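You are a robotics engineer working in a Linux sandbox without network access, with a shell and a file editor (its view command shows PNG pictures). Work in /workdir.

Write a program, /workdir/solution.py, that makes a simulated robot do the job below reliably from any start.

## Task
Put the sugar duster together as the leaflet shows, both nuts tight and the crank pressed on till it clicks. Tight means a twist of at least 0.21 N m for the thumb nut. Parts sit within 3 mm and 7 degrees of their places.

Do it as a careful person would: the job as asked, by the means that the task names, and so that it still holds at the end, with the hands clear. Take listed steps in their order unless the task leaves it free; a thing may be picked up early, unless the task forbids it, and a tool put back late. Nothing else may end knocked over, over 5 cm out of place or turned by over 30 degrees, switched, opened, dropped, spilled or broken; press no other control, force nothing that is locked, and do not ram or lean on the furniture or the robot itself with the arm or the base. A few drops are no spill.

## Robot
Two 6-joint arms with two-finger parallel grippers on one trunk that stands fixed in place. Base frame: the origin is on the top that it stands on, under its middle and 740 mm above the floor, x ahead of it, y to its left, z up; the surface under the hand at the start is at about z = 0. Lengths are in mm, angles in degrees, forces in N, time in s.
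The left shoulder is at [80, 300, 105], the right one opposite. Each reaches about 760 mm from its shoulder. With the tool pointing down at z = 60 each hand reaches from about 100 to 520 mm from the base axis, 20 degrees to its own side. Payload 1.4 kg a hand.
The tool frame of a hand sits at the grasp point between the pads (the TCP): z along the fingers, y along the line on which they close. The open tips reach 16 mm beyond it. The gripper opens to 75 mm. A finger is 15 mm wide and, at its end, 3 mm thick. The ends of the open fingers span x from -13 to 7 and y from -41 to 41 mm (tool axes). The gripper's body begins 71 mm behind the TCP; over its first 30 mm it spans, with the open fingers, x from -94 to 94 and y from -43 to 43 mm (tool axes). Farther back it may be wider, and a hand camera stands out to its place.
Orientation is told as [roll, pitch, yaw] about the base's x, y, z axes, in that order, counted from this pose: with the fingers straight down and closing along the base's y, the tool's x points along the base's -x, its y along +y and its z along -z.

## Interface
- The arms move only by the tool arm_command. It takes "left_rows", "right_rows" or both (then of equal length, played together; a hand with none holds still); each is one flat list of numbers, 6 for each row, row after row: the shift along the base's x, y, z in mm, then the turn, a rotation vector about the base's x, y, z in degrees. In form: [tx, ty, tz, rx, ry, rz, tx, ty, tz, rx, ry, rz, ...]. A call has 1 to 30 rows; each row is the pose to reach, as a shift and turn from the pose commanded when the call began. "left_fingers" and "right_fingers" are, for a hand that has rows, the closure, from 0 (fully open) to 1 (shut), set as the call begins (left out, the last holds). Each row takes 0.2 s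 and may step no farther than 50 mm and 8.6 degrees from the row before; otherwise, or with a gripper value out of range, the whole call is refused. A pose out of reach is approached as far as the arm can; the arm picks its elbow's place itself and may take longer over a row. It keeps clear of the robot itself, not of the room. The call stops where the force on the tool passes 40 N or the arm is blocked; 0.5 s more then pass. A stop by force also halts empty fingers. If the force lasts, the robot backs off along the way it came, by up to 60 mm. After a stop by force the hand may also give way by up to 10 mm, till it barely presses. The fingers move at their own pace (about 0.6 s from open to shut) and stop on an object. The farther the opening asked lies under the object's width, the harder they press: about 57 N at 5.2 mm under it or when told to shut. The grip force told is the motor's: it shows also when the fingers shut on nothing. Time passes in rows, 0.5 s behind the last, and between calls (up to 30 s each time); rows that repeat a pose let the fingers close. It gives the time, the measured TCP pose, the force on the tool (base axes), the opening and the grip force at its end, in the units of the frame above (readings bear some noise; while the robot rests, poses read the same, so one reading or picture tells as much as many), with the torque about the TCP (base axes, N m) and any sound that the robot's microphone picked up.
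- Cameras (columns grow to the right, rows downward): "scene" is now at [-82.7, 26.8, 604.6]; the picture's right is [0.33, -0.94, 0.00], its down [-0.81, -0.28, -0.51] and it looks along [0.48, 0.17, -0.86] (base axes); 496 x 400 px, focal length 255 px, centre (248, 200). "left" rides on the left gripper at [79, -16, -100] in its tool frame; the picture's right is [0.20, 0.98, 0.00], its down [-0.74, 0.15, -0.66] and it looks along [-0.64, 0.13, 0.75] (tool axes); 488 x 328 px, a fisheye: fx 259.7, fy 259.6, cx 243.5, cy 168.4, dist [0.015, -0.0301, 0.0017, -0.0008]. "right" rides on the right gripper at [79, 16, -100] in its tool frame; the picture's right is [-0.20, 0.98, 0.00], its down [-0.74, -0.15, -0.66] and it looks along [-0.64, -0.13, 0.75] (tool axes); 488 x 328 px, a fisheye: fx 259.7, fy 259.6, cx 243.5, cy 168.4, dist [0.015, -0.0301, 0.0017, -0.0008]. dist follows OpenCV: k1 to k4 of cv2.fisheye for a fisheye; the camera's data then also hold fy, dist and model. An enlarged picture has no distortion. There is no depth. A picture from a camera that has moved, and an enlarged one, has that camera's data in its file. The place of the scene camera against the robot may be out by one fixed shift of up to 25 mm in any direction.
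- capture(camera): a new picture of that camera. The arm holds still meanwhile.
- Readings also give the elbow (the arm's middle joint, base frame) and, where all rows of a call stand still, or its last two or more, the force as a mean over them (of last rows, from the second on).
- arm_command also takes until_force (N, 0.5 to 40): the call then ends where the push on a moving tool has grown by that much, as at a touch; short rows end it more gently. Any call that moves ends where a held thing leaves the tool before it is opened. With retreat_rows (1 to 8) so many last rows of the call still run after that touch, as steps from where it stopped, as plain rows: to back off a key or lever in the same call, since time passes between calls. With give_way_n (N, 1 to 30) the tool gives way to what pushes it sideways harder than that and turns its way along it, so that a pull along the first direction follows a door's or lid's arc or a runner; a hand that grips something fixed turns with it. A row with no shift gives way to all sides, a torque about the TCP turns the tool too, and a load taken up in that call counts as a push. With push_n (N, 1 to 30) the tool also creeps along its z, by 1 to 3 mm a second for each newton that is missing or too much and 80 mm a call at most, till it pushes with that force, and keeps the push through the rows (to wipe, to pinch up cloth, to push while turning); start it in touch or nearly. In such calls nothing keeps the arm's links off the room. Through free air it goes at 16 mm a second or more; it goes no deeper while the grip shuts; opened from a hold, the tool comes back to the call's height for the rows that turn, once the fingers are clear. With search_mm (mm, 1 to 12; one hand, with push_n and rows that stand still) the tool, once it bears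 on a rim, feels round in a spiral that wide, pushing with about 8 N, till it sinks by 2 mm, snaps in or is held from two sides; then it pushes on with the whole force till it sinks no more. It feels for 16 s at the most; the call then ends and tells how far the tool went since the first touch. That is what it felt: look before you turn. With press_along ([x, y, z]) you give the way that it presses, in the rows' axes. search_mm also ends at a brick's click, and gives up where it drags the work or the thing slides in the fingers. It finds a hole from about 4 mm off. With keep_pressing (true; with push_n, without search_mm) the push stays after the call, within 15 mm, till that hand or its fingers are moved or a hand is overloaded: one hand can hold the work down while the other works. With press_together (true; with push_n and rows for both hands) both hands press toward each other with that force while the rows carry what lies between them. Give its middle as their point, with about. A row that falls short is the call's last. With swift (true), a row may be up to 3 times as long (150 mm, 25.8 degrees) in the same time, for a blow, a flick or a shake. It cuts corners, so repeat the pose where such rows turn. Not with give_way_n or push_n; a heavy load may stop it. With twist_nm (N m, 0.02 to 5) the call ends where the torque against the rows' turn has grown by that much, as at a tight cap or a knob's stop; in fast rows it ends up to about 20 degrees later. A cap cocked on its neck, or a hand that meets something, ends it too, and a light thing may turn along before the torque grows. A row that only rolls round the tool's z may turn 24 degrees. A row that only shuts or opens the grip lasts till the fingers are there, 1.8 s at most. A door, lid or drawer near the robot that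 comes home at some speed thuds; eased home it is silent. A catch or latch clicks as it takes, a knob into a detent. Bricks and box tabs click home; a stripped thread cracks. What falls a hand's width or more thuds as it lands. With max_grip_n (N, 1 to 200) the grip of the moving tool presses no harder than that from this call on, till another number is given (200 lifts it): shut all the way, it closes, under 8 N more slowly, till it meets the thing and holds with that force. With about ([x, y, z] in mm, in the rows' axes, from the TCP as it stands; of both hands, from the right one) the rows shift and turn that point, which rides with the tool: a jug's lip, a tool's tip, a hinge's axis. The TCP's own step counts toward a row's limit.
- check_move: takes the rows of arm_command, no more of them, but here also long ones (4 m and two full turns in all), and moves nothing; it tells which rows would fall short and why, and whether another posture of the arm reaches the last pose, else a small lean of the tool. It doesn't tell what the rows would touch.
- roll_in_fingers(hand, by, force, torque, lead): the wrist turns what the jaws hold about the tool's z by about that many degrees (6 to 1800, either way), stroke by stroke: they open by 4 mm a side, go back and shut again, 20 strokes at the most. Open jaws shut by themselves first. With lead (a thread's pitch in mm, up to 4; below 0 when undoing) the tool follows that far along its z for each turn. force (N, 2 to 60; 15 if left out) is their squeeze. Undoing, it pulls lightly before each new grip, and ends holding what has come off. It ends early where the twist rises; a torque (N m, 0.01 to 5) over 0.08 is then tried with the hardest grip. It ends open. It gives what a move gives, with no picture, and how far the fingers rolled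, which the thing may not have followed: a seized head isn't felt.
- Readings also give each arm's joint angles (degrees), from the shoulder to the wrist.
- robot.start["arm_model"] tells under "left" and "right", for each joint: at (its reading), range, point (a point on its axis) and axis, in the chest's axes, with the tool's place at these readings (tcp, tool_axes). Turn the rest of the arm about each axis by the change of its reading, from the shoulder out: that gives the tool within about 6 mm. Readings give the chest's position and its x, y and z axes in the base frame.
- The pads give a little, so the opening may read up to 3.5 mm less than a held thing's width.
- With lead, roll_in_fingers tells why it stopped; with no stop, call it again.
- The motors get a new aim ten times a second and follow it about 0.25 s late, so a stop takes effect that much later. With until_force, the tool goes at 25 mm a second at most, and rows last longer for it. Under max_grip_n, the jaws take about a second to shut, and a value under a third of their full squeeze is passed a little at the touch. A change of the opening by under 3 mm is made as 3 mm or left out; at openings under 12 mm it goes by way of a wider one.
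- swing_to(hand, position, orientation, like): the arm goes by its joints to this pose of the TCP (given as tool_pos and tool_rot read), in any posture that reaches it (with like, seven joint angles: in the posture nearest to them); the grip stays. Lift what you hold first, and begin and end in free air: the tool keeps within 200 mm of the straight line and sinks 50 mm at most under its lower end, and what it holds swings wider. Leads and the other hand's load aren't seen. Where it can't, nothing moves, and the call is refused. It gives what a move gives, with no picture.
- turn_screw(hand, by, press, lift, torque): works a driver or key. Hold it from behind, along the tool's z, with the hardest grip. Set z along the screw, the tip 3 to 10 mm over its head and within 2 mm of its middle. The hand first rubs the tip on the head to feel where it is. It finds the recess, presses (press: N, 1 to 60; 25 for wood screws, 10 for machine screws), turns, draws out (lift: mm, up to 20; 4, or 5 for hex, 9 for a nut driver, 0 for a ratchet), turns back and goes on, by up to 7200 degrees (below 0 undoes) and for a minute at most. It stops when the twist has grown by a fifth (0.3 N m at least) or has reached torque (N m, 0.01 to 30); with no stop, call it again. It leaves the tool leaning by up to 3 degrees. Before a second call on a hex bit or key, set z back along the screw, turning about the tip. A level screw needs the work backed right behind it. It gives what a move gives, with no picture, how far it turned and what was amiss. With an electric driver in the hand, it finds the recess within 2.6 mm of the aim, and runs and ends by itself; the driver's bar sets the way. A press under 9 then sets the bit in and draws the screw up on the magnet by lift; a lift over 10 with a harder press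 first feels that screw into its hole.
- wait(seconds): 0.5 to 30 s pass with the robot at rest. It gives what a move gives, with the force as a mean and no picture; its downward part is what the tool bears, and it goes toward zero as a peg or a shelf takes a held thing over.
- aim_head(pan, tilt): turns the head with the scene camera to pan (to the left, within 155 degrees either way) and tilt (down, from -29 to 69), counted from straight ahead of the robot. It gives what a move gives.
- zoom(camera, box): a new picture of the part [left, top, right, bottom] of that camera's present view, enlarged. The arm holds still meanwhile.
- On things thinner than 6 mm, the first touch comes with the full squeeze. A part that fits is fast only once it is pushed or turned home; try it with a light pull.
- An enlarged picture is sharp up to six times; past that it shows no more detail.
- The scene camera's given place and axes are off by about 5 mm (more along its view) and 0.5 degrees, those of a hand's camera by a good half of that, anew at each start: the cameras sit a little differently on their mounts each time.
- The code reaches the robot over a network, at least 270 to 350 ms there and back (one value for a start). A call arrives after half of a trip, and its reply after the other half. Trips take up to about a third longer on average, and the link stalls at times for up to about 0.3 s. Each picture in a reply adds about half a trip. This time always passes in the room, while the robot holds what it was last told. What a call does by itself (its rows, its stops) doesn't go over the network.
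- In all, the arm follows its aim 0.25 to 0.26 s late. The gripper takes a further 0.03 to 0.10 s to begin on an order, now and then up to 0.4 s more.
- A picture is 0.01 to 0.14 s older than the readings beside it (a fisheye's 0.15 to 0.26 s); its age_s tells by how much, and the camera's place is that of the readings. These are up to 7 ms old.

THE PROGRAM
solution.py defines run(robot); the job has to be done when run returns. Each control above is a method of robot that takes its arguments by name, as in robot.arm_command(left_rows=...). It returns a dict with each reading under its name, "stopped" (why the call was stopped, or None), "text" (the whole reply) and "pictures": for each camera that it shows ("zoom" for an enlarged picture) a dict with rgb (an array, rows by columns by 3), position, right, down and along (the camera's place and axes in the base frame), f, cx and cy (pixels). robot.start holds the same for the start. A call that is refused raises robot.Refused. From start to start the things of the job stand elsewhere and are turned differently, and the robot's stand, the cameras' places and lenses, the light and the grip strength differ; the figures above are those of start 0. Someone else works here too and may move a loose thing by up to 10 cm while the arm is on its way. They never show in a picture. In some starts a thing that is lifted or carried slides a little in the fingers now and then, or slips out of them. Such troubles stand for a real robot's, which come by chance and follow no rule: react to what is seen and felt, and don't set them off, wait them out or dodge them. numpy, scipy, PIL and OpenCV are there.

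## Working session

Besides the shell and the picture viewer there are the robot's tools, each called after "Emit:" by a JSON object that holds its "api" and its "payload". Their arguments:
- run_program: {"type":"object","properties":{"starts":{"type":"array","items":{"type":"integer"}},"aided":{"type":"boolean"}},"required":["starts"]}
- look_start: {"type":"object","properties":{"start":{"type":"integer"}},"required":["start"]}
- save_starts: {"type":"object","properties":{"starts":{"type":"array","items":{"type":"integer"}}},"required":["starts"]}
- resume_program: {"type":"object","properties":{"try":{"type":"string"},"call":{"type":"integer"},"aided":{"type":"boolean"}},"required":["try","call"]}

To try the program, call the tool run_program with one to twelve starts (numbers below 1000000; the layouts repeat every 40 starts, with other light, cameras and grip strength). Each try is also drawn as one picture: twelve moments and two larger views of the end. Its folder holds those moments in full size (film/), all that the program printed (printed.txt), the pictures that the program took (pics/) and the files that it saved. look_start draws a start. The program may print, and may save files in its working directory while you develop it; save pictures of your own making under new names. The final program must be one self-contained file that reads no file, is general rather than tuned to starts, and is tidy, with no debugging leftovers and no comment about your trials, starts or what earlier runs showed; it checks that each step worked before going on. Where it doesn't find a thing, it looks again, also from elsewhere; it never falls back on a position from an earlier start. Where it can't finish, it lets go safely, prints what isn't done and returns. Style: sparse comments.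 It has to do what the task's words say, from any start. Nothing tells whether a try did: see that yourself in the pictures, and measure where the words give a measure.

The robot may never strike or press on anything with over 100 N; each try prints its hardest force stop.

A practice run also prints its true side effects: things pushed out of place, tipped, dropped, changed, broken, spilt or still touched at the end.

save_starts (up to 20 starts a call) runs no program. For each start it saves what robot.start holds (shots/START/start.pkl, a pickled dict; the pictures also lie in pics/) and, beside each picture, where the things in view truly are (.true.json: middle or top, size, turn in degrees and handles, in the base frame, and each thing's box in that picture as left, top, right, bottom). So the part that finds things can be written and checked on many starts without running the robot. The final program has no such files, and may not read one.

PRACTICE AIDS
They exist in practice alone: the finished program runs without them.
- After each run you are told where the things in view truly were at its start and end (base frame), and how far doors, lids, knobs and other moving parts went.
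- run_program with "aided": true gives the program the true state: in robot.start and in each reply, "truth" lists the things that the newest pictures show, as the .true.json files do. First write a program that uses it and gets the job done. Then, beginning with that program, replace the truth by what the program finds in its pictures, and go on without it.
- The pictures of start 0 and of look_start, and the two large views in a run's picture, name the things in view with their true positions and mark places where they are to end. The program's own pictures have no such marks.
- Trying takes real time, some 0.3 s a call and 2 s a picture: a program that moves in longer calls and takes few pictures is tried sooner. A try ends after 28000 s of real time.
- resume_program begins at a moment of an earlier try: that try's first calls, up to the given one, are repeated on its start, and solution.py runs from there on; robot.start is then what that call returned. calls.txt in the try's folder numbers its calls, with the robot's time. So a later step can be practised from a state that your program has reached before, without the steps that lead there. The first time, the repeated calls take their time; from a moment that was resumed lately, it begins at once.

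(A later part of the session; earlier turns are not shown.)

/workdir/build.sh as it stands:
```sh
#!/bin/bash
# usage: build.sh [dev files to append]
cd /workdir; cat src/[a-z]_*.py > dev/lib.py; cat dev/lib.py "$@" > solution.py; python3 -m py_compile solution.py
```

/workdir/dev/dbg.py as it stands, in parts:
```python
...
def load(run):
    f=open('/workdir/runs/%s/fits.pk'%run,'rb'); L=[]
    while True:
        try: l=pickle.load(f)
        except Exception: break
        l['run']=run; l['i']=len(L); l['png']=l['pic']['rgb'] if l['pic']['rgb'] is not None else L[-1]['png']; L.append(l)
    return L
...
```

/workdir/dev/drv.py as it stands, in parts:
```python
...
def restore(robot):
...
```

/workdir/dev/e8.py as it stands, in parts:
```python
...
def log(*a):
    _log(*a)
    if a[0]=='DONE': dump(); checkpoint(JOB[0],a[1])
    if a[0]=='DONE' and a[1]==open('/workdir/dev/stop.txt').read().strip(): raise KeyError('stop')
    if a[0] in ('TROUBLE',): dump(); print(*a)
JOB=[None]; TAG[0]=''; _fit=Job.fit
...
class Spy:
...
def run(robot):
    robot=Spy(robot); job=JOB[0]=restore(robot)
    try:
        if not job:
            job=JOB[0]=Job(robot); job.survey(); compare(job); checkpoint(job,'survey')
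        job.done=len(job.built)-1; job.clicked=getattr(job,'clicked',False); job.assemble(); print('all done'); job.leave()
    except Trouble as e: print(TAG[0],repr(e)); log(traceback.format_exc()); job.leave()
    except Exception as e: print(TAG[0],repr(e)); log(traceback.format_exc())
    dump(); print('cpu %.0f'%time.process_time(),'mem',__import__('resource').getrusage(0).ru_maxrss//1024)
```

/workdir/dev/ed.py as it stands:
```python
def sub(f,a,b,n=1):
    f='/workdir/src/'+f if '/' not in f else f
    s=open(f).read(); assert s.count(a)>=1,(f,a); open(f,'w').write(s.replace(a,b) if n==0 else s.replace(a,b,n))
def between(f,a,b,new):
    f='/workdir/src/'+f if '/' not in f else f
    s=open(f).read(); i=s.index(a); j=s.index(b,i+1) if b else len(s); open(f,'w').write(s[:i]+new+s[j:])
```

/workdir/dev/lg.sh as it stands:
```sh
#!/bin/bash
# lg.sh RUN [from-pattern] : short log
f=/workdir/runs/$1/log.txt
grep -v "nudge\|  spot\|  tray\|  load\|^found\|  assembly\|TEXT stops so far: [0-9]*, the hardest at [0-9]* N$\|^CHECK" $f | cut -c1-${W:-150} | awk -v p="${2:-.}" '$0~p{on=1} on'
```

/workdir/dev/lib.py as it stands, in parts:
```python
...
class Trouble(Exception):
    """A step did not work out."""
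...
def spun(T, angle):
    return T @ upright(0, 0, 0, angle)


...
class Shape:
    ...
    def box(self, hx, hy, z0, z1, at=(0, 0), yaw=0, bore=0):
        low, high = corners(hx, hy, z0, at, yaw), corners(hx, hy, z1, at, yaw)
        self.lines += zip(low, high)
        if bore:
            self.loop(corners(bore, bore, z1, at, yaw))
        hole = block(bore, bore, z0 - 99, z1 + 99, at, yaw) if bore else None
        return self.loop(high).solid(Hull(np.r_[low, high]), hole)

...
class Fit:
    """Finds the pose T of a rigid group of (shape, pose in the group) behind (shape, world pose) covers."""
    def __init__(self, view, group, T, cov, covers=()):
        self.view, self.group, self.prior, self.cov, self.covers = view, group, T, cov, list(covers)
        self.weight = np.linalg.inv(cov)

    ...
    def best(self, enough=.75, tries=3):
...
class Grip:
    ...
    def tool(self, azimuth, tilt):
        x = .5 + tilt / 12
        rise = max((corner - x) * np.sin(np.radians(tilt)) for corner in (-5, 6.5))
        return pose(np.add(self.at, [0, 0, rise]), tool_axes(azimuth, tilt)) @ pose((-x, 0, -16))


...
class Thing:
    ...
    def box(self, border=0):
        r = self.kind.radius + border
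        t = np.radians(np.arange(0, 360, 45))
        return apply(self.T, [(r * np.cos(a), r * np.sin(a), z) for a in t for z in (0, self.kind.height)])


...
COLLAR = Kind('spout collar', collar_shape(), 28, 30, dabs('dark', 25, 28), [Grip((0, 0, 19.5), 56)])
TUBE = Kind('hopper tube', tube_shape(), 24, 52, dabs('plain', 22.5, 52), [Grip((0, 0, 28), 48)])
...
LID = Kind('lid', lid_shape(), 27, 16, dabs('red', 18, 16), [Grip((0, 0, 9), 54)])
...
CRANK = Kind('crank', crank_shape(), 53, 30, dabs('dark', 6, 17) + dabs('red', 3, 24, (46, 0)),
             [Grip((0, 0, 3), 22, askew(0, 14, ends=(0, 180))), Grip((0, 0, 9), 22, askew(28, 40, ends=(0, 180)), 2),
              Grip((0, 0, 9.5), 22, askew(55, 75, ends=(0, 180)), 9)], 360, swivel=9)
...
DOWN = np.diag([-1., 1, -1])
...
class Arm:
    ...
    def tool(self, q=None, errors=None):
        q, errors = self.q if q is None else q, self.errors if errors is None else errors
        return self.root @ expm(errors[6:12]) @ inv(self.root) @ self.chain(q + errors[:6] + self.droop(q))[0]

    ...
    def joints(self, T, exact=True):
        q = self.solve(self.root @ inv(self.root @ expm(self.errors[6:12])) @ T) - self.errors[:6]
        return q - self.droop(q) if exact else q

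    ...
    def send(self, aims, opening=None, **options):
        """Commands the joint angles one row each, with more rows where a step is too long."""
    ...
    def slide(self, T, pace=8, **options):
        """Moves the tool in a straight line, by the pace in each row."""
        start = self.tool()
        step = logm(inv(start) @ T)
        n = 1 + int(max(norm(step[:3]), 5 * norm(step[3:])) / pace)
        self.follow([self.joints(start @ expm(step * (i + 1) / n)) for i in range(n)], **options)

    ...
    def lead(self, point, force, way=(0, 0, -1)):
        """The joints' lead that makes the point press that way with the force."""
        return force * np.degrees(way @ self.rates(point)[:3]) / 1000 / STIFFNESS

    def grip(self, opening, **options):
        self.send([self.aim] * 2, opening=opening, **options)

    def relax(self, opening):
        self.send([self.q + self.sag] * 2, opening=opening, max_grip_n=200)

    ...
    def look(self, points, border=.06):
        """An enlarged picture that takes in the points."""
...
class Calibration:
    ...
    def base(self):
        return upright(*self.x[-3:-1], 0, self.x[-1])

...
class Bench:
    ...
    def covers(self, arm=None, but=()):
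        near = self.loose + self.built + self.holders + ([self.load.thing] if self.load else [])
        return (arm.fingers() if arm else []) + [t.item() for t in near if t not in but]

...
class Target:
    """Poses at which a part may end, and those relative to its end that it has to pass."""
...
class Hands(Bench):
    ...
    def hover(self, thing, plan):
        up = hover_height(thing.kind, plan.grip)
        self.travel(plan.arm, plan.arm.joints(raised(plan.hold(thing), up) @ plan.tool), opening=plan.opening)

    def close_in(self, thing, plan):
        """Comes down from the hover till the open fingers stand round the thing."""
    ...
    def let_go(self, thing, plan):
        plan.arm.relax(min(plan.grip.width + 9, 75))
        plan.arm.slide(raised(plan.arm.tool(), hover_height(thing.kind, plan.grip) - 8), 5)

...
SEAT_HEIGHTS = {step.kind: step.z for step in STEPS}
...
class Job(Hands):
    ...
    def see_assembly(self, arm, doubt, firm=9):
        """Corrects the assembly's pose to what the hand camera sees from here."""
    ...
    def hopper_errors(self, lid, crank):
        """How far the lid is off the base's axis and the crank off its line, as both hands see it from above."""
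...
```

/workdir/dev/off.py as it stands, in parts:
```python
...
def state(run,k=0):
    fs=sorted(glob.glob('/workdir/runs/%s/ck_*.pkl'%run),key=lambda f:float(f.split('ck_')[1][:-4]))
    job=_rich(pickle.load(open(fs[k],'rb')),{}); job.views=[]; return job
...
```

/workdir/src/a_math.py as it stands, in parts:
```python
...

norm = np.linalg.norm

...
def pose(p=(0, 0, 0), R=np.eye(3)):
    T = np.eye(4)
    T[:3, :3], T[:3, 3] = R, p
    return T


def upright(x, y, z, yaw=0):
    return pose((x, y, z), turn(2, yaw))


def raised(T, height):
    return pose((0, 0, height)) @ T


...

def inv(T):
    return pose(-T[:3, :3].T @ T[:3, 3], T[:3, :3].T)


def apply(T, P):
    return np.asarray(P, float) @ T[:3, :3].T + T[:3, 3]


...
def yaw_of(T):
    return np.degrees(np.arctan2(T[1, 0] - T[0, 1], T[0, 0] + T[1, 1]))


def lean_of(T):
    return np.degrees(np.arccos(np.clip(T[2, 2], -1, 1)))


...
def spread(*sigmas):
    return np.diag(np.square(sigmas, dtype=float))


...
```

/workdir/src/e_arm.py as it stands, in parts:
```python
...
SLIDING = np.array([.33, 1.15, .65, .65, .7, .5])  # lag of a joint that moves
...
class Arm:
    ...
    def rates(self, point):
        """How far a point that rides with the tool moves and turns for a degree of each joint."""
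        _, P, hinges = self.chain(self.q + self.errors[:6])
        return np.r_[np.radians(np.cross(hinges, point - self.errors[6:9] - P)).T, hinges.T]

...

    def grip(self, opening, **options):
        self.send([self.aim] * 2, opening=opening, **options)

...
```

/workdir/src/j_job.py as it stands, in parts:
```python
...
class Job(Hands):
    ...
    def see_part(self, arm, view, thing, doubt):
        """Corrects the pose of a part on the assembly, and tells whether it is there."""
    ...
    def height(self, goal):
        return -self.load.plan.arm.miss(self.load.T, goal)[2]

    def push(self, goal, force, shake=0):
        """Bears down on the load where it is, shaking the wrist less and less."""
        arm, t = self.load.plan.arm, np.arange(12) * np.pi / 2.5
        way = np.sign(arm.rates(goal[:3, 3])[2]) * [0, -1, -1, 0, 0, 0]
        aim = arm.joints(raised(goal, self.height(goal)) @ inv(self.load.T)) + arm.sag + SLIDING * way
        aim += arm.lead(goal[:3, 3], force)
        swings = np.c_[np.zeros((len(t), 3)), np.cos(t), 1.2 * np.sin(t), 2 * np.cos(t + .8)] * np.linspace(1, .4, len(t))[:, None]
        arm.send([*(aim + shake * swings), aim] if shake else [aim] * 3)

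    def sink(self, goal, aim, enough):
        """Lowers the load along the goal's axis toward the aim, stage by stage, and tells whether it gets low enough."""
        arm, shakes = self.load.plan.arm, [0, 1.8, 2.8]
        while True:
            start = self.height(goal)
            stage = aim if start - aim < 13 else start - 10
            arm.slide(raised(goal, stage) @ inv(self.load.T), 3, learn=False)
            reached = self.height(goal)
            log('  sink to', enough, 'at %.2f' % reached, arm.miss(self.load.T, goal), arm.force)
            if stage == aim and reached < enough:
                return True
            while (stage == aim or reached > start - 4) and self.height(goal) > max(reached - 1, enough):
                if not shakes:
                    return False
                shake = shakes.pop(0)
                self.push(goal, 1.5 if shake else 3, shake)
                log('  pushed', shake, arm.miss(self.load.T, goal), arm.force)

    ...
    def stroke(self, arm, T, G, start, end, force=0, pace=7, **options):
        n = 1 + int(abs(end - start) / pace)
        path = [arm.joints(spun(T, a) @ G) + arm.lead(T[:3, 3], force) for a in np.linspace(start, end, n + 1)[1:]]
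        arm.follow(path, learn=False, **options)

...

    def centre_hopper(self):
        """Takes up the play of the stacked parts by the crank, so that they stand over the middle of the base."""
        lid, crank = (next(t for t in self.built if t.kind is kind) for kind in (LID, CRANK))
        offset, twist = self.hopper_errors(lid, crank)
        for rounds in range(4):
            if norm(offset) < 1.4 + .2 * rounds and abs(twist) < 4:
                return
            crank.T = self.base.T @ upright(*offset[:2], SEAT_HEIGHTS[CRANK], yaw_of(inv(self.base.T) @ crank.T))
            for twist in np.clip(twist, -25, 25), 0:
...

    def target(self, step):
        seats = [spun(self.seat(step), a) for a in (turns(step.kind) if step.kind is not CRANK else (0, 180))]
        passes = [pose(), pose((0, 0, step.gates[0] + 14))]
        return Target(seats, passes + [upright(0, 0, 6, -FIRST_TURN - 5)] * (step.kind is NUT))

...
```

```bash
cd /workdir && W=130 dev/lg.sh 036_start0 | head -90
```

```text
RESTORED /workdir/runs/034_start0/ck_1620.7.pkl 1620.7
   TRUTH square column [339.  85.  76.] -82.0 {'tilt': 0}
   TRUTH thumb nut [312. 279. 136.] -57.0 {'tilt': 0}
  crank 0.88/309 [ 0.39  1.3  -0.18  0.06 -0.17  0.39]
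  lid 0.97/209 [ 3.06 -1.24  0.28  0.06  0.11  0.  ]
  crank 0.86/243 [-1.9   0.25 -0.27  0.35 -0.18 -1.29]
  lid 0.93/120 [ 0.02 -0.14 -0.15  0.18  0.    0.  ]
  OFFSETS [-0.65 -2.33  0.  ] [-0.8  -2.24  0.  ] -0.6678032325783079
  at grip [-0.6  -0.04  0.15  0.01 -0.13 -0.11]
  lid 0.95/212 [-0.74 -3.22 -0.08 -0.3   0.24  0.  ]
  lid 0.97/209 [ 0.54  0.42  0.11 -0.04  0.06 -0.  ]
  centre [-3.02  0.15] [0.   0.   0.   0.   0.   0.67]
  lid 0.95/210 [ 0.01  0.25 -0.04  0.05 -0.12 -0.  ]
  centre [-2.47 -0.31] [ 0.64 -0.22 -0.    0.44 -0.37  0.18]
  lid 0.94/214 [ 0.01 -0.07 -0.2   0.09 -0.02 -0.  ]
  centre [-1.96 -0.1 ] [ 0.49  0.14  0.16  0.47 -0.56  0.12]
  crank 0.88/302 [ 1.52  1.71  0.02  0.28 -0.1   2.18]
  lid 0.96/210 [ 1.35  1.53  0.3   0.22 -0.2   0.  ]
  crank 0.84/249 [-1.84  0.62 -0.59  0.4  -0.28 -1.39]
  lid 0.97/138 [-0.46 -0.44 -0.33  0.24 -0.14 -0.  ]
  OFFSETS [-1.81 -1.12  0.  ] [-1.97 -0.51  0.  ] 2.06830796440795
  at grip [-0.5   0.27 -1.16 -0.22 -0.27 -0.28]
  lid 0.79/238 [-1.02 -2.11  0.03 -0.11  0.12  0.  ]
  lid 0.95/214 [ 0.87  1.05 -0.09 -0.12  0.24  0.  ]
  centre [-2.3   1.05] [-2.04 -0.83  0.11  0.1   0.07 -0.61]
  lid 0.95/219 [-0.12  0.26  0.2  -0.01  0.13  0.  ]
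  centre [-2.02  2.2 ] [ 0.26  1.42 -0.2  -0.32  0.25  0.62]
  lid 0.94/217 [-0.17 -0.03 -0.02  0.09 -0.02 -0.  ]
  centre [-1.93  1.38] [-0.08 -0.78 -0.17 -0.48  0.31  0.75]
  crank 0.87/303 [-0.52  5.22  0.13  0.2   0.08  0.36]
  lid 0.95/190 [ 2.05  1.34  0.28  0.17 -0.04  0.  ]
  crank 0.86/254 [-1.62  0.58 -0.47  0.45 -0.13 -1.42]
  lid 0.97/143 [-0.46 -0.43 -0.23  0.24 -0.05 -0.  ]
  OFFSETS [-2.77 -1.58  0.  ] [-2.92 -0.96  0.  ] -0.10021184647814607
  at grip [-0.87  0.33  0.34 -0.65  0.01 -0.1 ]
  lid 0.93/222 [-0.59 -2.21  0.14 -0.24  0.09  0.  ]
   TRUTH crank handle [333. 158. 235.] -78.0 {'tilt': 1}
  lid 0.94/220 [ 0.12  0.16 -0.01  0.07  0.08 -0.  ]
  centre [-1.89  2.49] [ 0.   0.   0.  -0.  -0.   0.1]
  lid 0.93/220 [-0.   -0.1  -0.02  0.1   0.01 -0.  ]
  centre [-1.7   1.82] [ 0.15 -0.78  0.04 -0.31  0.06 -0.02]
  lid 0.92/224 [ 0.1  -0.13 -0.28  0.08  0.09 -0.  ]
  centre [-1.62  1.53] [ 0.13 -0.44  0.23 -0.58  0.07 -0.18]
  crank 0.87/304 [0.4  3.66 0.15 0.43 0.76 3.52]
  lid 0.96/189 [ 1.66  1.9   0.17  0.16 -0.1  -0.  ]
  crank 0.87/245 [-1.77  0.3  -0.36  0.52  0.63 -1.41]
  lid 0.96/139 [-0.44 -0.51 -0.33  0.25 -0.04  0.  ]
  OFFSETS [-2.58 -1.47  0.  ] [-2.83 -0.83  0.  ] 3.0116859699409133
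  at grip [ 0.05  0.44  0.67  0.02 -0.45 -0.14]
  lid 0.93/224 [-0.59 -2.1   0.58 -0.16  0.02  0.  ]
  lid 0.95/207 [ 0.92  1.98 -0.4  -0.14  0.3   0.  ]
  centre [-3.14  0.96] [-1.42 -0.9   0.39 -0.02 -0.36 -0.6 ]
  lid 0.93/216 [ 0.25 -0.23  0.25  0.11 -0.16 -0.  ]
  centre [-2.13  1.43] [ 1.16  0.16  0.07 -0.18 -0.36 -0.22]
  lid 0.94/213 [ 0.27  0.35 -0.04  0.1  -0.01 -0.  ]
  centre [-2.27  0.77] [ 0.24 -0.43  0.11 -0.51 -0.15  0.56]
  crank 0.85/303 [0.88 4.04 0.44 0.28 0.85 1.98]
  lid 0.97/235 [ 1.97  0.86  0.38  0.13 -0.19 -0.  ]
  crank 0.86/249 [-1.82  0.58 -0.3   0.52  0.72 -1.53]
  lid 0.96/139 [-0.45 -0.28 -0.18  0.26 -0.13  0.  ]
  OFFSETS [-2.47 -1.75  0.  ] [-2.54 -1.2   0.  ] 1.6277675495082633
TROUBLE the hopper does not stand over the middle of the base 1907.5
follow base 0.67/1217 [ 0.78  0.18 -0.35 -0.   -0.15 -0.63]
  crank 0.84/75 [ 1.59 -0.17 -0.01  0.11  0.27  1.57]
  lid 0.93/160 [ 1.27  0.32  0.36  0.07 -0.02 -0.  ]
  crank 0.84/300 [-1.96  0.5  -0.09  0.51  0.88 -0.91]
  lid 0.98/213 [-0.63  0.13 -0.33  0.04 -0.1  -0.  ]
  OFFSETS [-2.9  -2.49  0.  ] [-2.51 -1.94  0.  ] 2.28803932063596
  at grip [ 0.42 -0.57 -0.38  0.54  0.17  0.17]
  lid 0.84/297 [ 1.47 -1.68  0.92  0.14 -0.02 -0.  ]
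   TRUTH shaft bush [329. 179. 203.] -163.0 {'tilt': 1}
  lid 0.96/288 [ 0.59  0.04 -0.24 -0.02  0.21 -0.  ]
  centre [-3.18  2.49] [-1.64  0.33  0.49  0.14 -0.13 -0.5 ]
  lid 0.96/290 [ 0.55  0.17  0.06  0.1  -0.11 -0.  ]
  centre [-1.47  0.95] [ 2.29 -1.58  0.24 -0.59 -0.34  1.01]
  lid 0.96/251 [ 0.1  -0.06 -0.16  0.08 -0.01 -0.  ]
  centre [-0.99  1.48] [ 0.55  0.44  0.38 -0.64 -0.49  0.86]
   TRUTH crank handle [329. 159. 235.] -82.0 {'tilt': 2}
  crank 0.76/93 [-2.62  1.9  -0.13  0.09  0.42  1.22]
  lid 0.99/161 [ 0.1   2.14  0.46  0.14 -0.2  -0.  ]
  crank 0.81/287 [-1.34  1.64  0.12  0.67  1.22 -3.06]
  lid 0.97/217 [-0.15 -0.7  -0.09 -0.15 -0.24  0.  ]
  OFFSETS [-1.81 -1.38  0.  ] [-2.46 -0.73  0.  ] -1.2979192507654034
  at grip [-0.21 -0.27 -0.2  -0.19 -0.19 -0.12]
  lid 0.92/226 [ 1.98 -2.38  0.3   0.69 -0.11 -0.  ]
   TRUTH stirring paddle [326. 181. 187.] 159.0 {'tilt': 2}
  lid 0.94/227 [-0.42  0.22  0.02  0.01 -0.07  0.  ]
  centre [-1.06  1.61] [ 0.   0.   0.   0.  -0.   1.3]
  lid 0.93/209 [ 0.12 -0.02 -0.15  0.2   0.09 -0.  ]
  centre [-1.    1.59] [ 0.17 -0.08  0.31 -0.06 -0.22  0.48]
```

```bash
cd /workdir && grep -n "TROUBLE the crank" -B8 -A14 runs/036_start0/log.txt | grep -v nudge | cut -c1-140; ls -la runs/036_start0/fits.pk; ls runs/036_start0/pics | tail -30 | grep png | tr '\n' ' '
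```

```text
190-  assembly 0.47/473 [-0.98  2.16 -0.87 -0.03  0.    0.46]
191-  crank 0.64/97 [-4.02  2.09  0.07  0.14  0.21  4.63]
192-  lid 0.94/138 [ 1.25  3.5   0.93  0.24 -0.69  0.  ]
193-  assembly 0.46/498 [ 4.31 -0.17  0.52  0.02  0.1   0.85]
194-  crank 0.65/250 [-0.45  2.31 -0.23  0.19  0.77 -6.07]
195-  lid 0.86/177 [ 1.09 -1.04 -0.37 -0.24 -0.98  0.  ]
196-  OFFSETS [-2.81 -2.97  0.  ] [-4.98 -2.36  0.  ] -1.8420793033367318
197-  spot crank 0.46/256 [ 4.48 -1.92  1.65  0.04  0.02  0.02]
198:TROUBLE the crank is not where it was seen 2094.4
199-follow base 0.37/1225 [-2.61 -4.23 -0.46 -0.02 -0.1   1.2 ]
200-  assembly 0.33/426 [ 3.43 -0.12 -0.25 -0.    0.04  0.15]
201-TROUBLE the base is not where it was seen 2116.3
202-follow base 0.36/1221 [ 3.24 -4.74 -0.52 -0.02 -0.09  1.12]
203-  assembly 0.36/451 [ 2.36  3.72 -1.14 -0.02  0.02  0.77]
204-TROUBLE the base is not where it was seen 2137.3
205-follow base 0.37/1222 [ 2.9  -3.99 -0.48 -0.01 -0.09  1.37]
206-  assembly 0.29/386 [ 3.01  0.19 -0.31 -0.01  0.02  0.05]
207-TROUBLE the base is not where it was seen 2156.4
208-follow base 0.35/1216 [ 4.54 -4.85 -0.58 -0.02 -0.09  0.95]
209-  assembly 0.39/346 [-1.44  4.45 -0.08 -0.03 -0.01  0.52]
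210-TROUBLE the base is not where it was seen 2173.3
211-Traceback (most recent call last):
212-  File "solution.py", line 2038, in run
-rw-r--r-- 1 agent agent 0 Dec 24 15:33 runs/036_start0/fits.pk
955_zoom.png 959_zoom.png 961_zoom.png 962_zoom.png 963_zoom.png 967_zoom.png 968_zoom.png 969_zoom.png 973_zoom.png 979_zoom.png 982_zoom.png 987_zoom.png 991_zoom.png 998_zoom.png 999_zoom.png 
```

```bash
cd /workdir && cat > /tmp/t2.py <<'EOF'
exec(open('/workdir/dev/off.py').read())
for s in(0,12,10):
    print(s,['%.0e'%np.abs(j.base.T[:3,:3]@j.base.T[:3,:3].T-np.eye(3)).max() for j in(state('034_start%d'%s,k) for k in(1,4,7,10,13,-1))])
EOF
python3 /tmp/t2.py
```

```text
0 ['1e-15', '1e-13', '1e-11', '2e-09', '1e-07', '2e-06']
12 ['2e-15', '2e-10', '2e-08', '3e-06', '2e-04', '6e-03']
10 ['3e-15', '2e-13', '2e-11', '3e-09', '2e-07', '6e-06']
```

```bash
cd /workdir && cat > /tmp/e5.py <<'EOF'
exec(open('/workdir/dev/ed.py').read())
sub('a_math.py','''def inv(T):
    return pose(-T[:3, :3].T @ T[:3, 3], T[:3, :3].T)


''','')
sub('a_math.py','norm = np.linalg.norm','inv, norm = np.linalg.inv, np.linalg.norm')
EOF
python3 /tmp/e5.py; sed -i 's/np\.linalg\.inv(/inv(/g' src/[b-z]_*.py; cat > dev/e9.py <<'EOF'
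def run(robot):
    robot=Spy(robot); job=self=JOB[0]=restore(robot); TAG[0]='centre'
    try:
        lid,crank,tube,collar=(next(t for t in self.built if t.kind is kind) for kind in (LID, CRANK,TUBE,COLLAR))
        offset,twist=self.hopper_errors(lid,crank)
        crank.T = self.base.T @ upright(*offset[:2], SEAT_HEIGHTS[CRANK], yaw_of(inv(self.base.T) @ crank.T))
        plan=self.plan(crank, Target([crank.T], [pose()]), self.arms); arm,G=plan.arm,inv(plan.tool)
        self.hover(crank,plan); self.close_in(crank,plan)
        way=-self.base.T[:3,:3]@offset/norm(offset); side=np.cross([0,0,1],way); log('way',way,norm(offset),arm.hand,'tilt',lean_of(plan.tool@pose(R=DOWN)))
        self.see_assembly(arm,3)
        Z={}
        def state(tag):
            v=arm.look(np.r_[lid.box(8),collar.box(8)]); out=[]
            for t in lid,tube,collar:
                for d in(2,1):
                    m=Fit(v,[(t.kind.shape,pose())],t.T,spread(d,d,.6,.5,.5,.01),self.covers(arm,[t])).best()
                    t.T=m.T
                c=apply(t.T,[0,0,t.kind.height]); Z.setdefault(t,c); e=c-Z[t]
                out.append('%s %.2f %.1f %.1f z%.1f lean %.1f'%(t.kind.name[-4:],m.share,e@way,e@side,e[2],np.degrees(t.T[:3,2]@way)))
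            h=(arm.tool()@G)[:3,3]; Z.setdefault('h',h); e=h-Z['h']
            log('S',tag,'hub %.1f %.1f %.1f'%(e@way,e@side,e[2]),'|',' | '.join(out),arm.force)
        state('open')
        arm.grip(0,max_grip_n=200); state('shut')
        hub=raised(arm.tool()@G,3); arm.slide(hub@plan.tool,2); state('lifted')
        T=pose(norm(offset)*way)@hub@plan.tool; t=np.arange(10)*np.pi/2.5
        swings=np.c_[np.zeros((len(t),3)),np.cos(t),1.2*np.sin(t),2*np.cos(t+.8)]*np.linspace(1,.5,len(t))[:,None]
        for F in(0,.5,1,1.5,2,3,0):
            aim=arm.joints(T)+arm.sag+arm.lead(T[:3,3],F,way)
            arm.send([aim]*3); state('F %.1f'%F)
            arm.send([*(aim+1.*swings),aim,aim]); state('F %.1f shaken'%F)
        arm.relax(31); state('released'); arm.slide(raised(arm.tool(),45),5)
        self.hopper_errors(lid,crank)
    except Exception as e: print(repr(e)); log(traceback.format_exc())
EOF
./build.sh dev/drv.py dev/e8.py dev/e9.py
```

```text
(no output)
```

Emit:
{"api": "resume_program", "payload": {"try": "034_start0", "call": 738, "aided": true}}

```text
start 0: the program ran to its end; ended at 1744 s after 67 calls; force stops 0; side effects: none; picture: runs/037_start0/film.png
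truly, at the start (base frame, mm): duster base middle [325.0, 182.0, 22.0], turned -82.0 degrees; catch pan middle [281.0, 547.0, 16.0], turned -149.0 degrees; wire grid middle [448.0, 550.0, 17.0], turned -90.0 degrees; hopper bridge middle [488.0, -110.0, 17.0], turned -90.0 degrees; square column middle [495.0, 445.0, 66.0], turned -90.0 degrees; spout collar middle [293.0, -40.0, 19.0], turned -40.0 degrees; hopper tube middle [85.0, -72.0, 26.0], turned -3.0 degrees; sieve cup middle [269.0, -206.0, 32.0], turned 77.0 degrees; stirring paddle middle [370.0, -36.0, 49.0], turned 116.0 degrees; hopper lid middle [346.0, -198.0, 12.0], turned -6.0 degrees; shaft bush middle [421.0, -219.0, 14.0], turned 152.0 degrees; thumb nut middle [339.0, 362.0, 11.0], turned -135.0 degrees; thumb nut middle [396.0, 409.0, 11.0], turned 28.0 degrees; crank handle middle [410.0, -109.0, 19.0], turned -90.0 degrees; hopper tray middle [370.0, -110.0, 7.0], turned -90.0 degrees; pan tray middle [370.0, 490.0, 12.0], turned -90.0 degrees
truly, at the end (base frame, mm): duster base middle [325.0, 182.0, 22.0], turned -82.0 degrees; catch pan middle [325.0, 182.0, 35.0], turned 146.0 degrees; wire grid middle [326.0, 181.0, 40.0], turned -139.0 degrees; hopper bridge middle [325.0, 182.0, 124.0], turned -81.0 degrees; square column middle [311.0, 279.0, 76.0], turned -83.0 degrees; square column middle [339.0, 85.0, 76.0], turned -82.0 degrees; spout collar middle [325.0, 182.0, 128.0], turned 4.0 degrees; hopper tube middle [325.0, 182.0, 158.0], turned 111.0 degrees; sieve cup middle [325.0, 182.0, 165.0], turned 115.0 degrees; stirring paddle middle [326.0, 182.0, 186.0], turned 162.0 degrees; hopper lid middle [325.0, 182.0, 195.0], turned 36.0 degrees; shaft bush middle [326.0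, 182.0, 203.0], turned -167.0 degrees; thumb nut middle [339.0, 85.0, 136.0], turned 78.0 degrees; thumb nut middle [311.0, 279.0, 136.0], turned -57.0 degrees; crank handle middle [330.0, 161.0, 235.0], turned -78.0 degrees; hopper tray middle [370.0, -110.0, 7.0], turned -90.0 degrees
```

```bash
cd /workdir && grep "^S \|OFFSETS\|^way\|Error\|TRUTH" runs/037_start0/log.txt | cut -c1-200
```

```text
   TRUTH square column [339.  85.  76.] -82.0 {'tilt': 0}
   TRUTH thumb nut [312. 279. 136.] -57.0 {'tilt': 0}
  OFFSETS [-0.8  -2.24  0.  ] [-1.03 -1.99  0.  ] -0.7489162266915628
way [-0.97  0.24 -0.  ] 2.3054150796869184 left tilt 39.0
S open hub 0.0 0.0 0.0 | lid 0.92 0.0 0.0 z0.0 lean -0.2 | tube 0.85 0.0 0.0 z0.0 lean -0.1 | llar 0.92 0.0 0.0 z0.0 lean -0.1 [-0.5  1.4 -1.8]
S shut hub -0.2 0.5 0.3 | lid 0.92 -0.3 0.6 z0.2 lean -0.2 | tube 0.92 -0.4 -0.2 z-0.0 lean -0.1 | llar 0.90 -0.3 -0.1 z-0.0 lean -0.2 [0.1 1.7 0.9]
   TRUTH crank handle [335. 159. 235.] -78.0 {'tilt': 1}
S lifted hub -1.2 1.2 0.0 | lid 0.95 -0.8 0.8 z-0.2 lean -0.4 | tube 0.88 -0.5 -0.1 z-0.0 lean -0.2 | llar 0.89 -0.1 0.0 z-0.2 lean -0.3 [-3.9  3.   0. ]
S F 0.0 hub -1.1 1.2 0.5 | lid 0.91 -0.8 0.7 z0.3 lean -0.3 | tube 0.90 -0.5 -0.2 z-0.0 lean -0.2 | llar 0.90 -0.3 0.0 z-0.0 lean -0.4 [ 0.8  0.  -0.3]
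S F 0.0 shaken hub -1.0 1.0 0.6 | lid 0.90 -0.5 0.8 z0.3 lean -0.3 | tube 0.90 -0.4 -0.3 z-0.0 lean -0.2 | llar 0.90 -0.2 -0.1 z-0.0 lean -0.4 [ 0.2 -0.2  0.7]
S F 0.5 hub -0.7 1.4 0.6 | lid 0.95 -0.3 1.2 z0.3 lean -0.2 | tube 0.90 -0.1 0.1 z0.0 lean -0.2 | llar 0.90 0.1 0.2 z-0.0 lean -0.3 [1.4 0.2 0.7]
S F 0.5 shaken hub -0.4 1.6 0.5 | lid 0.93 0.1 1.4 z0.2 lean -0.1 | tube 0.93 0.1 0.2 z0.0 lean -0.1 | llar 0.90 0.3 0.3 z-0.1 lean -0.2 [0.9 0.8 0.1]
S F 1.0 hub -0.1 1.6 0.5 | lid 0.93 0.4 1.5 z0.2 lean -0.0 | tube 0.93 0.4 0.3 z0.0 lean -0.1 | llar 0.88 0.6 0.4 z-0.1 lean -0.2 [ 1.  -0.1 -0.6]
S F 1.0 shaken hub 0.6 2.1 0.6 | lid 0.93 0.7 1.8 z0.3 lean 0.0 | tube 0.88 0.7 0.6 z0.0 lean -0.0 | llar 0.90 0.8 0.7 z-0.0 lean -0.1 [ 0.2  0.3 -1.4]
S F 1.5 hub 0.9 1.3 0.6 | lid 0.93 0.7 1.0 z0.2 lean -0.0 | tube 0.90 0.8 -0.1 z0.0 lean -0.0 | llar 0.89 0.9 0.0 z-0.1 lean -0.1 [ 2.6 -0.5  1.6]
   TRUTH stirring paddle [326. 181. 186.] 163.0 {'tilt': 1}
S F 1.5 shaken hub 2.8 1.5 0.6 | lid 0.94 2.1 1.4 z0.2 lean 0.0 | tube 0.86 0.8 0.3 z0.0 lean 0.0 | llar 0.90 0.8 0.4 z-0.1 lean -0.1 [ 2.5 -0.5  1.3]
S F 2.0 hub 2.9 1.1 0.6 | lid 0.93 2.2 1.0 z0.2 lean 0.0 | tube 0.95 0.8 -0.1 z0.0 lean 0.1 | llar 0.89 0.9 -0.0 z-0.1 lean -0.1 [ 2.3 -1.4  1.6]
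S F 2.0 shaken hub 3.5 2.2 0.5 | lid 0.92 2.9 1.9 z0.1 lean 0.1 | tube 0.83 1.4 0.7 z0.0 lean 0.1 | llar 0.88 1.4 0.7 z-0.2 lean -0.1 [ 1.   0.2 -0.2]
S F 3.0 hub 4.0 2.2 0.4 | lid 0.88 3.4 1.9 z0.1 lean 0.1 | tube 0.89 1.8 0.7 z0.0 lean 0.1 | llar 0.87 1.9 0.8 z-0.3 lean -0.1 [ 1.8 -0.1 -0.3]
   TRUTH hopper tube [324. 182. 158.] 111.0 {'tilt': 0}
   TRUTH sieve cup [323. 182. 165.] 116.0 {'tilt': 0}
   TRUTH stirring paddle [323. 182. 187.] 162.0 {'tilt': 1}
   TRUTH hopper lid [323. 182. 195.] 37.0 {'tilt': 0}
   TRUTH shaft bush [323. 182. 203.] -167.0 {'tilt': 0}
   TRUTH crank handle [328. 160. 235.] -78.0 {'tilt': 1}
S F 3.0 shaken hub 6.3 2.0 0.6 | lid 0.83 5.9 1.4 z0.2 lean 0.2 | tube 0.86 4.0 0.2 z-0.0 lean 0.2 | llar 0.96 3.2 -0.4 z-0.2 lean 0.0 [4.4 0.  3.8]
S F 0.0 hub 4.8 2.0 0.9 | lid 0.82 4.9 1.2 z0.2 lean 0.2 | tube 0.87 3.1 -0.2 z-0.0 lean 0.2 | llar 0.93 2.2 -0.7 z-0.1 lean 0.0 [ 2.5 -0.2  3.2]
S F 0.0 shaken hub 3.1 1.0 1.5 | lid 0.88 3.2 0.8 z0.3 lean 0.1 | tube 0.96 2.8 -0.4 z-0.0 lean 0.2 | llar 0.96 1.9 -0.7 z-0.1 lean -0.0 [ 0.3 -0.1 -0.4]
S released hub 3.2 1.2 1.3 | lid 0.86 3.3 0.8 z0.1 lean 0.0 | tube 0.95 2.9 -0.2 z-0.0 lean 0.2 | llar 0.94 2.0 -0.6 z-0.2 lean -0.1 [-0.2  0.1 -0.2]
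  OFFSETS [-0.54  0.59  0.  ] [-0.6   1.32  0.  ] 2.4893747870572156
```

```bash
cd /workdir && cat > /tmp/e6.py <<'EOF'
exec(open('/workdir/dev/ed.py').read())
sub('e_arm.py','''    def grip(self, opening''','''    def shake(self, aim, size):
        """Goes to the aim, with the wrist circling round it less and less, which takes the friction out."""
        t = np.arange(12) * np.pi / 2.5
        swings = np.c_[np.zeros((len(t), 3)), np.cos(t), 1.2 * np.sin(t), 2 * np.cos(t + .8)] * np.linspace(1, .4, len(t))[:, None]
        self.send([*(aim + size * swings), aim] if size else [aim] * 3)

    def grip(self, opening''')
between('j_job.py','    def push(','    def sink(','''    def push(self, goal, force, shake=0):
        """Bears down on the load where it is."""
        arm = self.load.plan.arm
        way = np.sign(arm.rates(goal[:3, 3])[2]) * [0, -1, -1, 0, 0, 0]
        aim = arm.joints(raised(goal, self.height(goal)) @ inv(self.load.T)) + arm.sag + SLIDING * way
        arm.shake(aim + arm.lead(goal[:3, 3], force), shake)

''')
between('j_job.py','    def centre_hopper(','    def target(','''    def shift_hopper(self, lid, crank, plan, shift, twist):
        """Takes the crank's hub, turns it by the twist and pushes it sideways till the lid has made the shift."""
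        arm, push = plan.arm, np.zeros(3)
        self.hover(crank, plan)
        self.close_in(crank, plan)
        if not self.see_part(arm, arm.look(lid.box(8)), lid, 2):
            raise Trouble('the lid is not where it was seen')
        goal, hub = lid.T[:3, 3] + shift, arm.tool() @ inv(plan.tool)
        hub = upright(*crank.T[:2, 3], hub[2, 3] + 1, yaw_of(hub) + twist)
        arm.grip(0, max_grip_n=200)
        self.stroke(arm, hub, plan.tool, -twist, 0, pace=3)
        aim, crank.T = arm.joints(pose(shift) @ hub @ plan.tool) + arm.sag, spun(crank.T, twist)
        for _ in range(12):
            if not self.see_part(arm, arm.look(lid.box(8)), lid, 1.5):
                break
            miss = (goal - lid.T[:3, 3]) * [1, 1, 0]
            log('  centre', miss, push, arm.miss(inv(plan.tool), pose(shift) @ hub))
            if norm(miss) < .6 or norm(push) > 4:
                break
            push += .3 * miss / max(1, norm(miss) / 2)
            arm.shake(aim + arm.lead(hub[:3, 3], 1, push), 1)
        self.let_go(crank, plan)

    def centre_hopper(self):
        """Takes up the play of the stacked parts, so that they stand over the middle of the base."""
        lid, crank = (next(t for t in self.built if t.kind is kind) for kind in (LID, CRANK))
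        offset, twist = self.hopper_errors(lid, crank)
        for rounds in range(4):
            if norm(offset) < 1.4 + .2 * rounds and abs(twist) < 4:
                return
            crank.T = self.base.T @ upright(*offset[:2], SEAT_HEIGHTS[CRANK], yaw_of(inv(self.base.T) @ crank.T))
            for turn_by in np.clip(-twist, -25, 25), 0:
                plan = self.plan(crank, Target([crank.T], [pose(), upright(0, 0, 0, turn_by)]), self.arms)
                if plan:
                    self.shift_hopper(lid, crank, plan, -self.base.T[:3, :3] @ offset, turn_by)
                    offset, twist = self.hopper_errors(lid, crank)
                    break
        if norm(offset) > 2.5:
            raise Trouble('the hopper does not stand over the middle of the base')

''')
sub('/workdir/dev/e8.py',"        job.done=len","        TAG[0]='end'; job.done=len")
EOF
python3 /tmp/e6.py; ./build.sh dev/drv.py dev/e8.py
```

```text
(no output)
```

Emit:
{"api": "resume_program", "payload": {"try": "034_start0", "call": 738, "aided": true}}

```text
start 0: the program ran to its end; ended at 1736 s after 53 calls; force stops 0; side effects: none; picture: runs/038_start0/film.png
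truly, at the start (base frame, mm): duster base middle [325.0, 182.0, 22.0], turned -82.0 degrees; catch pan middle [281.0, 547.0, 16.0], turned -149.0 degrees; wire grid middle [448.0, 550.0, 17.0], turned -90.0 degrees; hopper bridge middle [488.0, -110.0, 17.0], turned -90.0 degrees; square column middle [495.0, 445.0, 66.0], turned -90.0 degrees; spout collar middle [293.0, -40.0, 19.0], turned -40.0 degrees; hopper tube middle [85.0, -72.0, 26.0], turned -3.0 degrees; sieve cup middle [269.0, -206.0, 32.0], turned 77.0 degrees; stirring paddle middle [370.0, -36.0, 49.0], turned 116.0 degrees; hopper lid middle [346.0, -198.0, 12.0], turned -6.0 degrees; shaft bush middle [421.0, -219.0, 14.0], turned 152.0 degrees; thumb nut middle [339.0, 362.0, 11.0], turned -135.0 degrees; thumb nut middle [396.0, 409.0, 11.0], turned 28.0 degrees; crank handle middle [410.0, -109.0, 19.0], turned -90.0 degrees; hopper tray middle [370.0, -110.0, 7.0], turned -90.0 degrees; pan tray middle [370.0, 490.0, 12.0], turned -90.0 degrees
truly, at the end (base frame, mm): duster base middle [325.0, 182.0, 22.0], turned -82.0 degrees; catch pan middle [325.0, 182.0, 35.0], turned 146.0 degrees; wire grid middle [326.0, 181.0, 40.0], turned -139.0 degrees; hopper bridge middle [325.0, 182.0, 124.0], turned -81.0 degrees; square column middle [311.0, 279.0, 76.0], turned -83.0 degrees; square column middle [339.0, 85.0, 76.0], turned -82.0 degrees; spout collar middle [326.0, 181.0, 128.0], turned 4.0 degrees; hopper tube middle [327.0, 181.0, 158.0], turned 110.0 degrees; sieve cup middle [327.0, 182.0, 165.0], turned 114.0 degrees; stirring paddle middle [326.0, 182.0, 186.0], turned 160.0 degrees; hopper lid middle [327.0, 182.0, 195.0], turned 36.0 degrees; shaft bush middle [326.0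, 182.0, 203.0], turned -167.0 degrees; thumb nut middle [339.0, 85.0, 136.0], turned 78.0 degrees; thumb nut middle [311.0, 279.0, 136.0], turned -57.0 degrees; crank handle middle [329.0, 161.0, 235.0], turned -81.0 degrees
all done
cpu 6 mem 144
```

```bash
cd /workdir && grep "centre\|OFFSETS\|Error\|TROUBLE\|at grip" runs/038_start0/log.txt | cut -c1-200
```

```text
  OFFSETS [-0.75 -2.27  0.  ] [-0.92 -1.94  0.  ] -0.6912468484005103
  at grip [ 0.03 -0.38 -1.25  0.13 -0.27 -0.27]
  centre [-2.3   0.23 -0.  ] [0. 0. 0.] [-2.07  0.07  0.3  -0.08 -0.14 -0.29]
  centre [-1.58  0.6  -0.  ] [-0.6   0.06  0.  ] [-1.12  1.03  0.85  0.15 -0.45 -0.24]
  centre [-1.44  0.62 -0.  ] [-1.07  0.24  0.  ] [-0.96  1.01  0.86  0.14 -0.48 -0.33]
  centre [-1.37  0.27 -0.  ] [-1.5   0.43  0.  ] [-0.78  0.61  1.01  0.15 -0.52 -0.3 ]
  centre [-1.31  0.27 -0.  ] [-1.91  0.51  0.  ] [-0.41  0.55  0.9   0.05 -0.53 -0.12]
  centre [-0.91  0.51 -0.  ] [-2.3   0.59  0.  ] [ 0.32  0.67  0.78  0.12 -0.59 -0.06]
  centre [-0.52  0.68 -0.  ] [-2.58  0.74  0.  ] [ 1.05  0.85  0.81  0.17 -0.73 -0.17]
  centre [-0.23  0.73 -0.  ] [-2.73  0.95  0.  ] [ 1.52  0.74  0.93  0.05 -0.75 -0.06]
  centre [ 0.41  0.03 -0.  ] [-2.8   1.17  0.  ] [ 2.14  0.04  1.08  0.02 -0.86 -0.06]
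  OFFSETS [-0.81 -0.33  0.  ] [-1.18  0.13  0.  ] -0.019346207012631567
```

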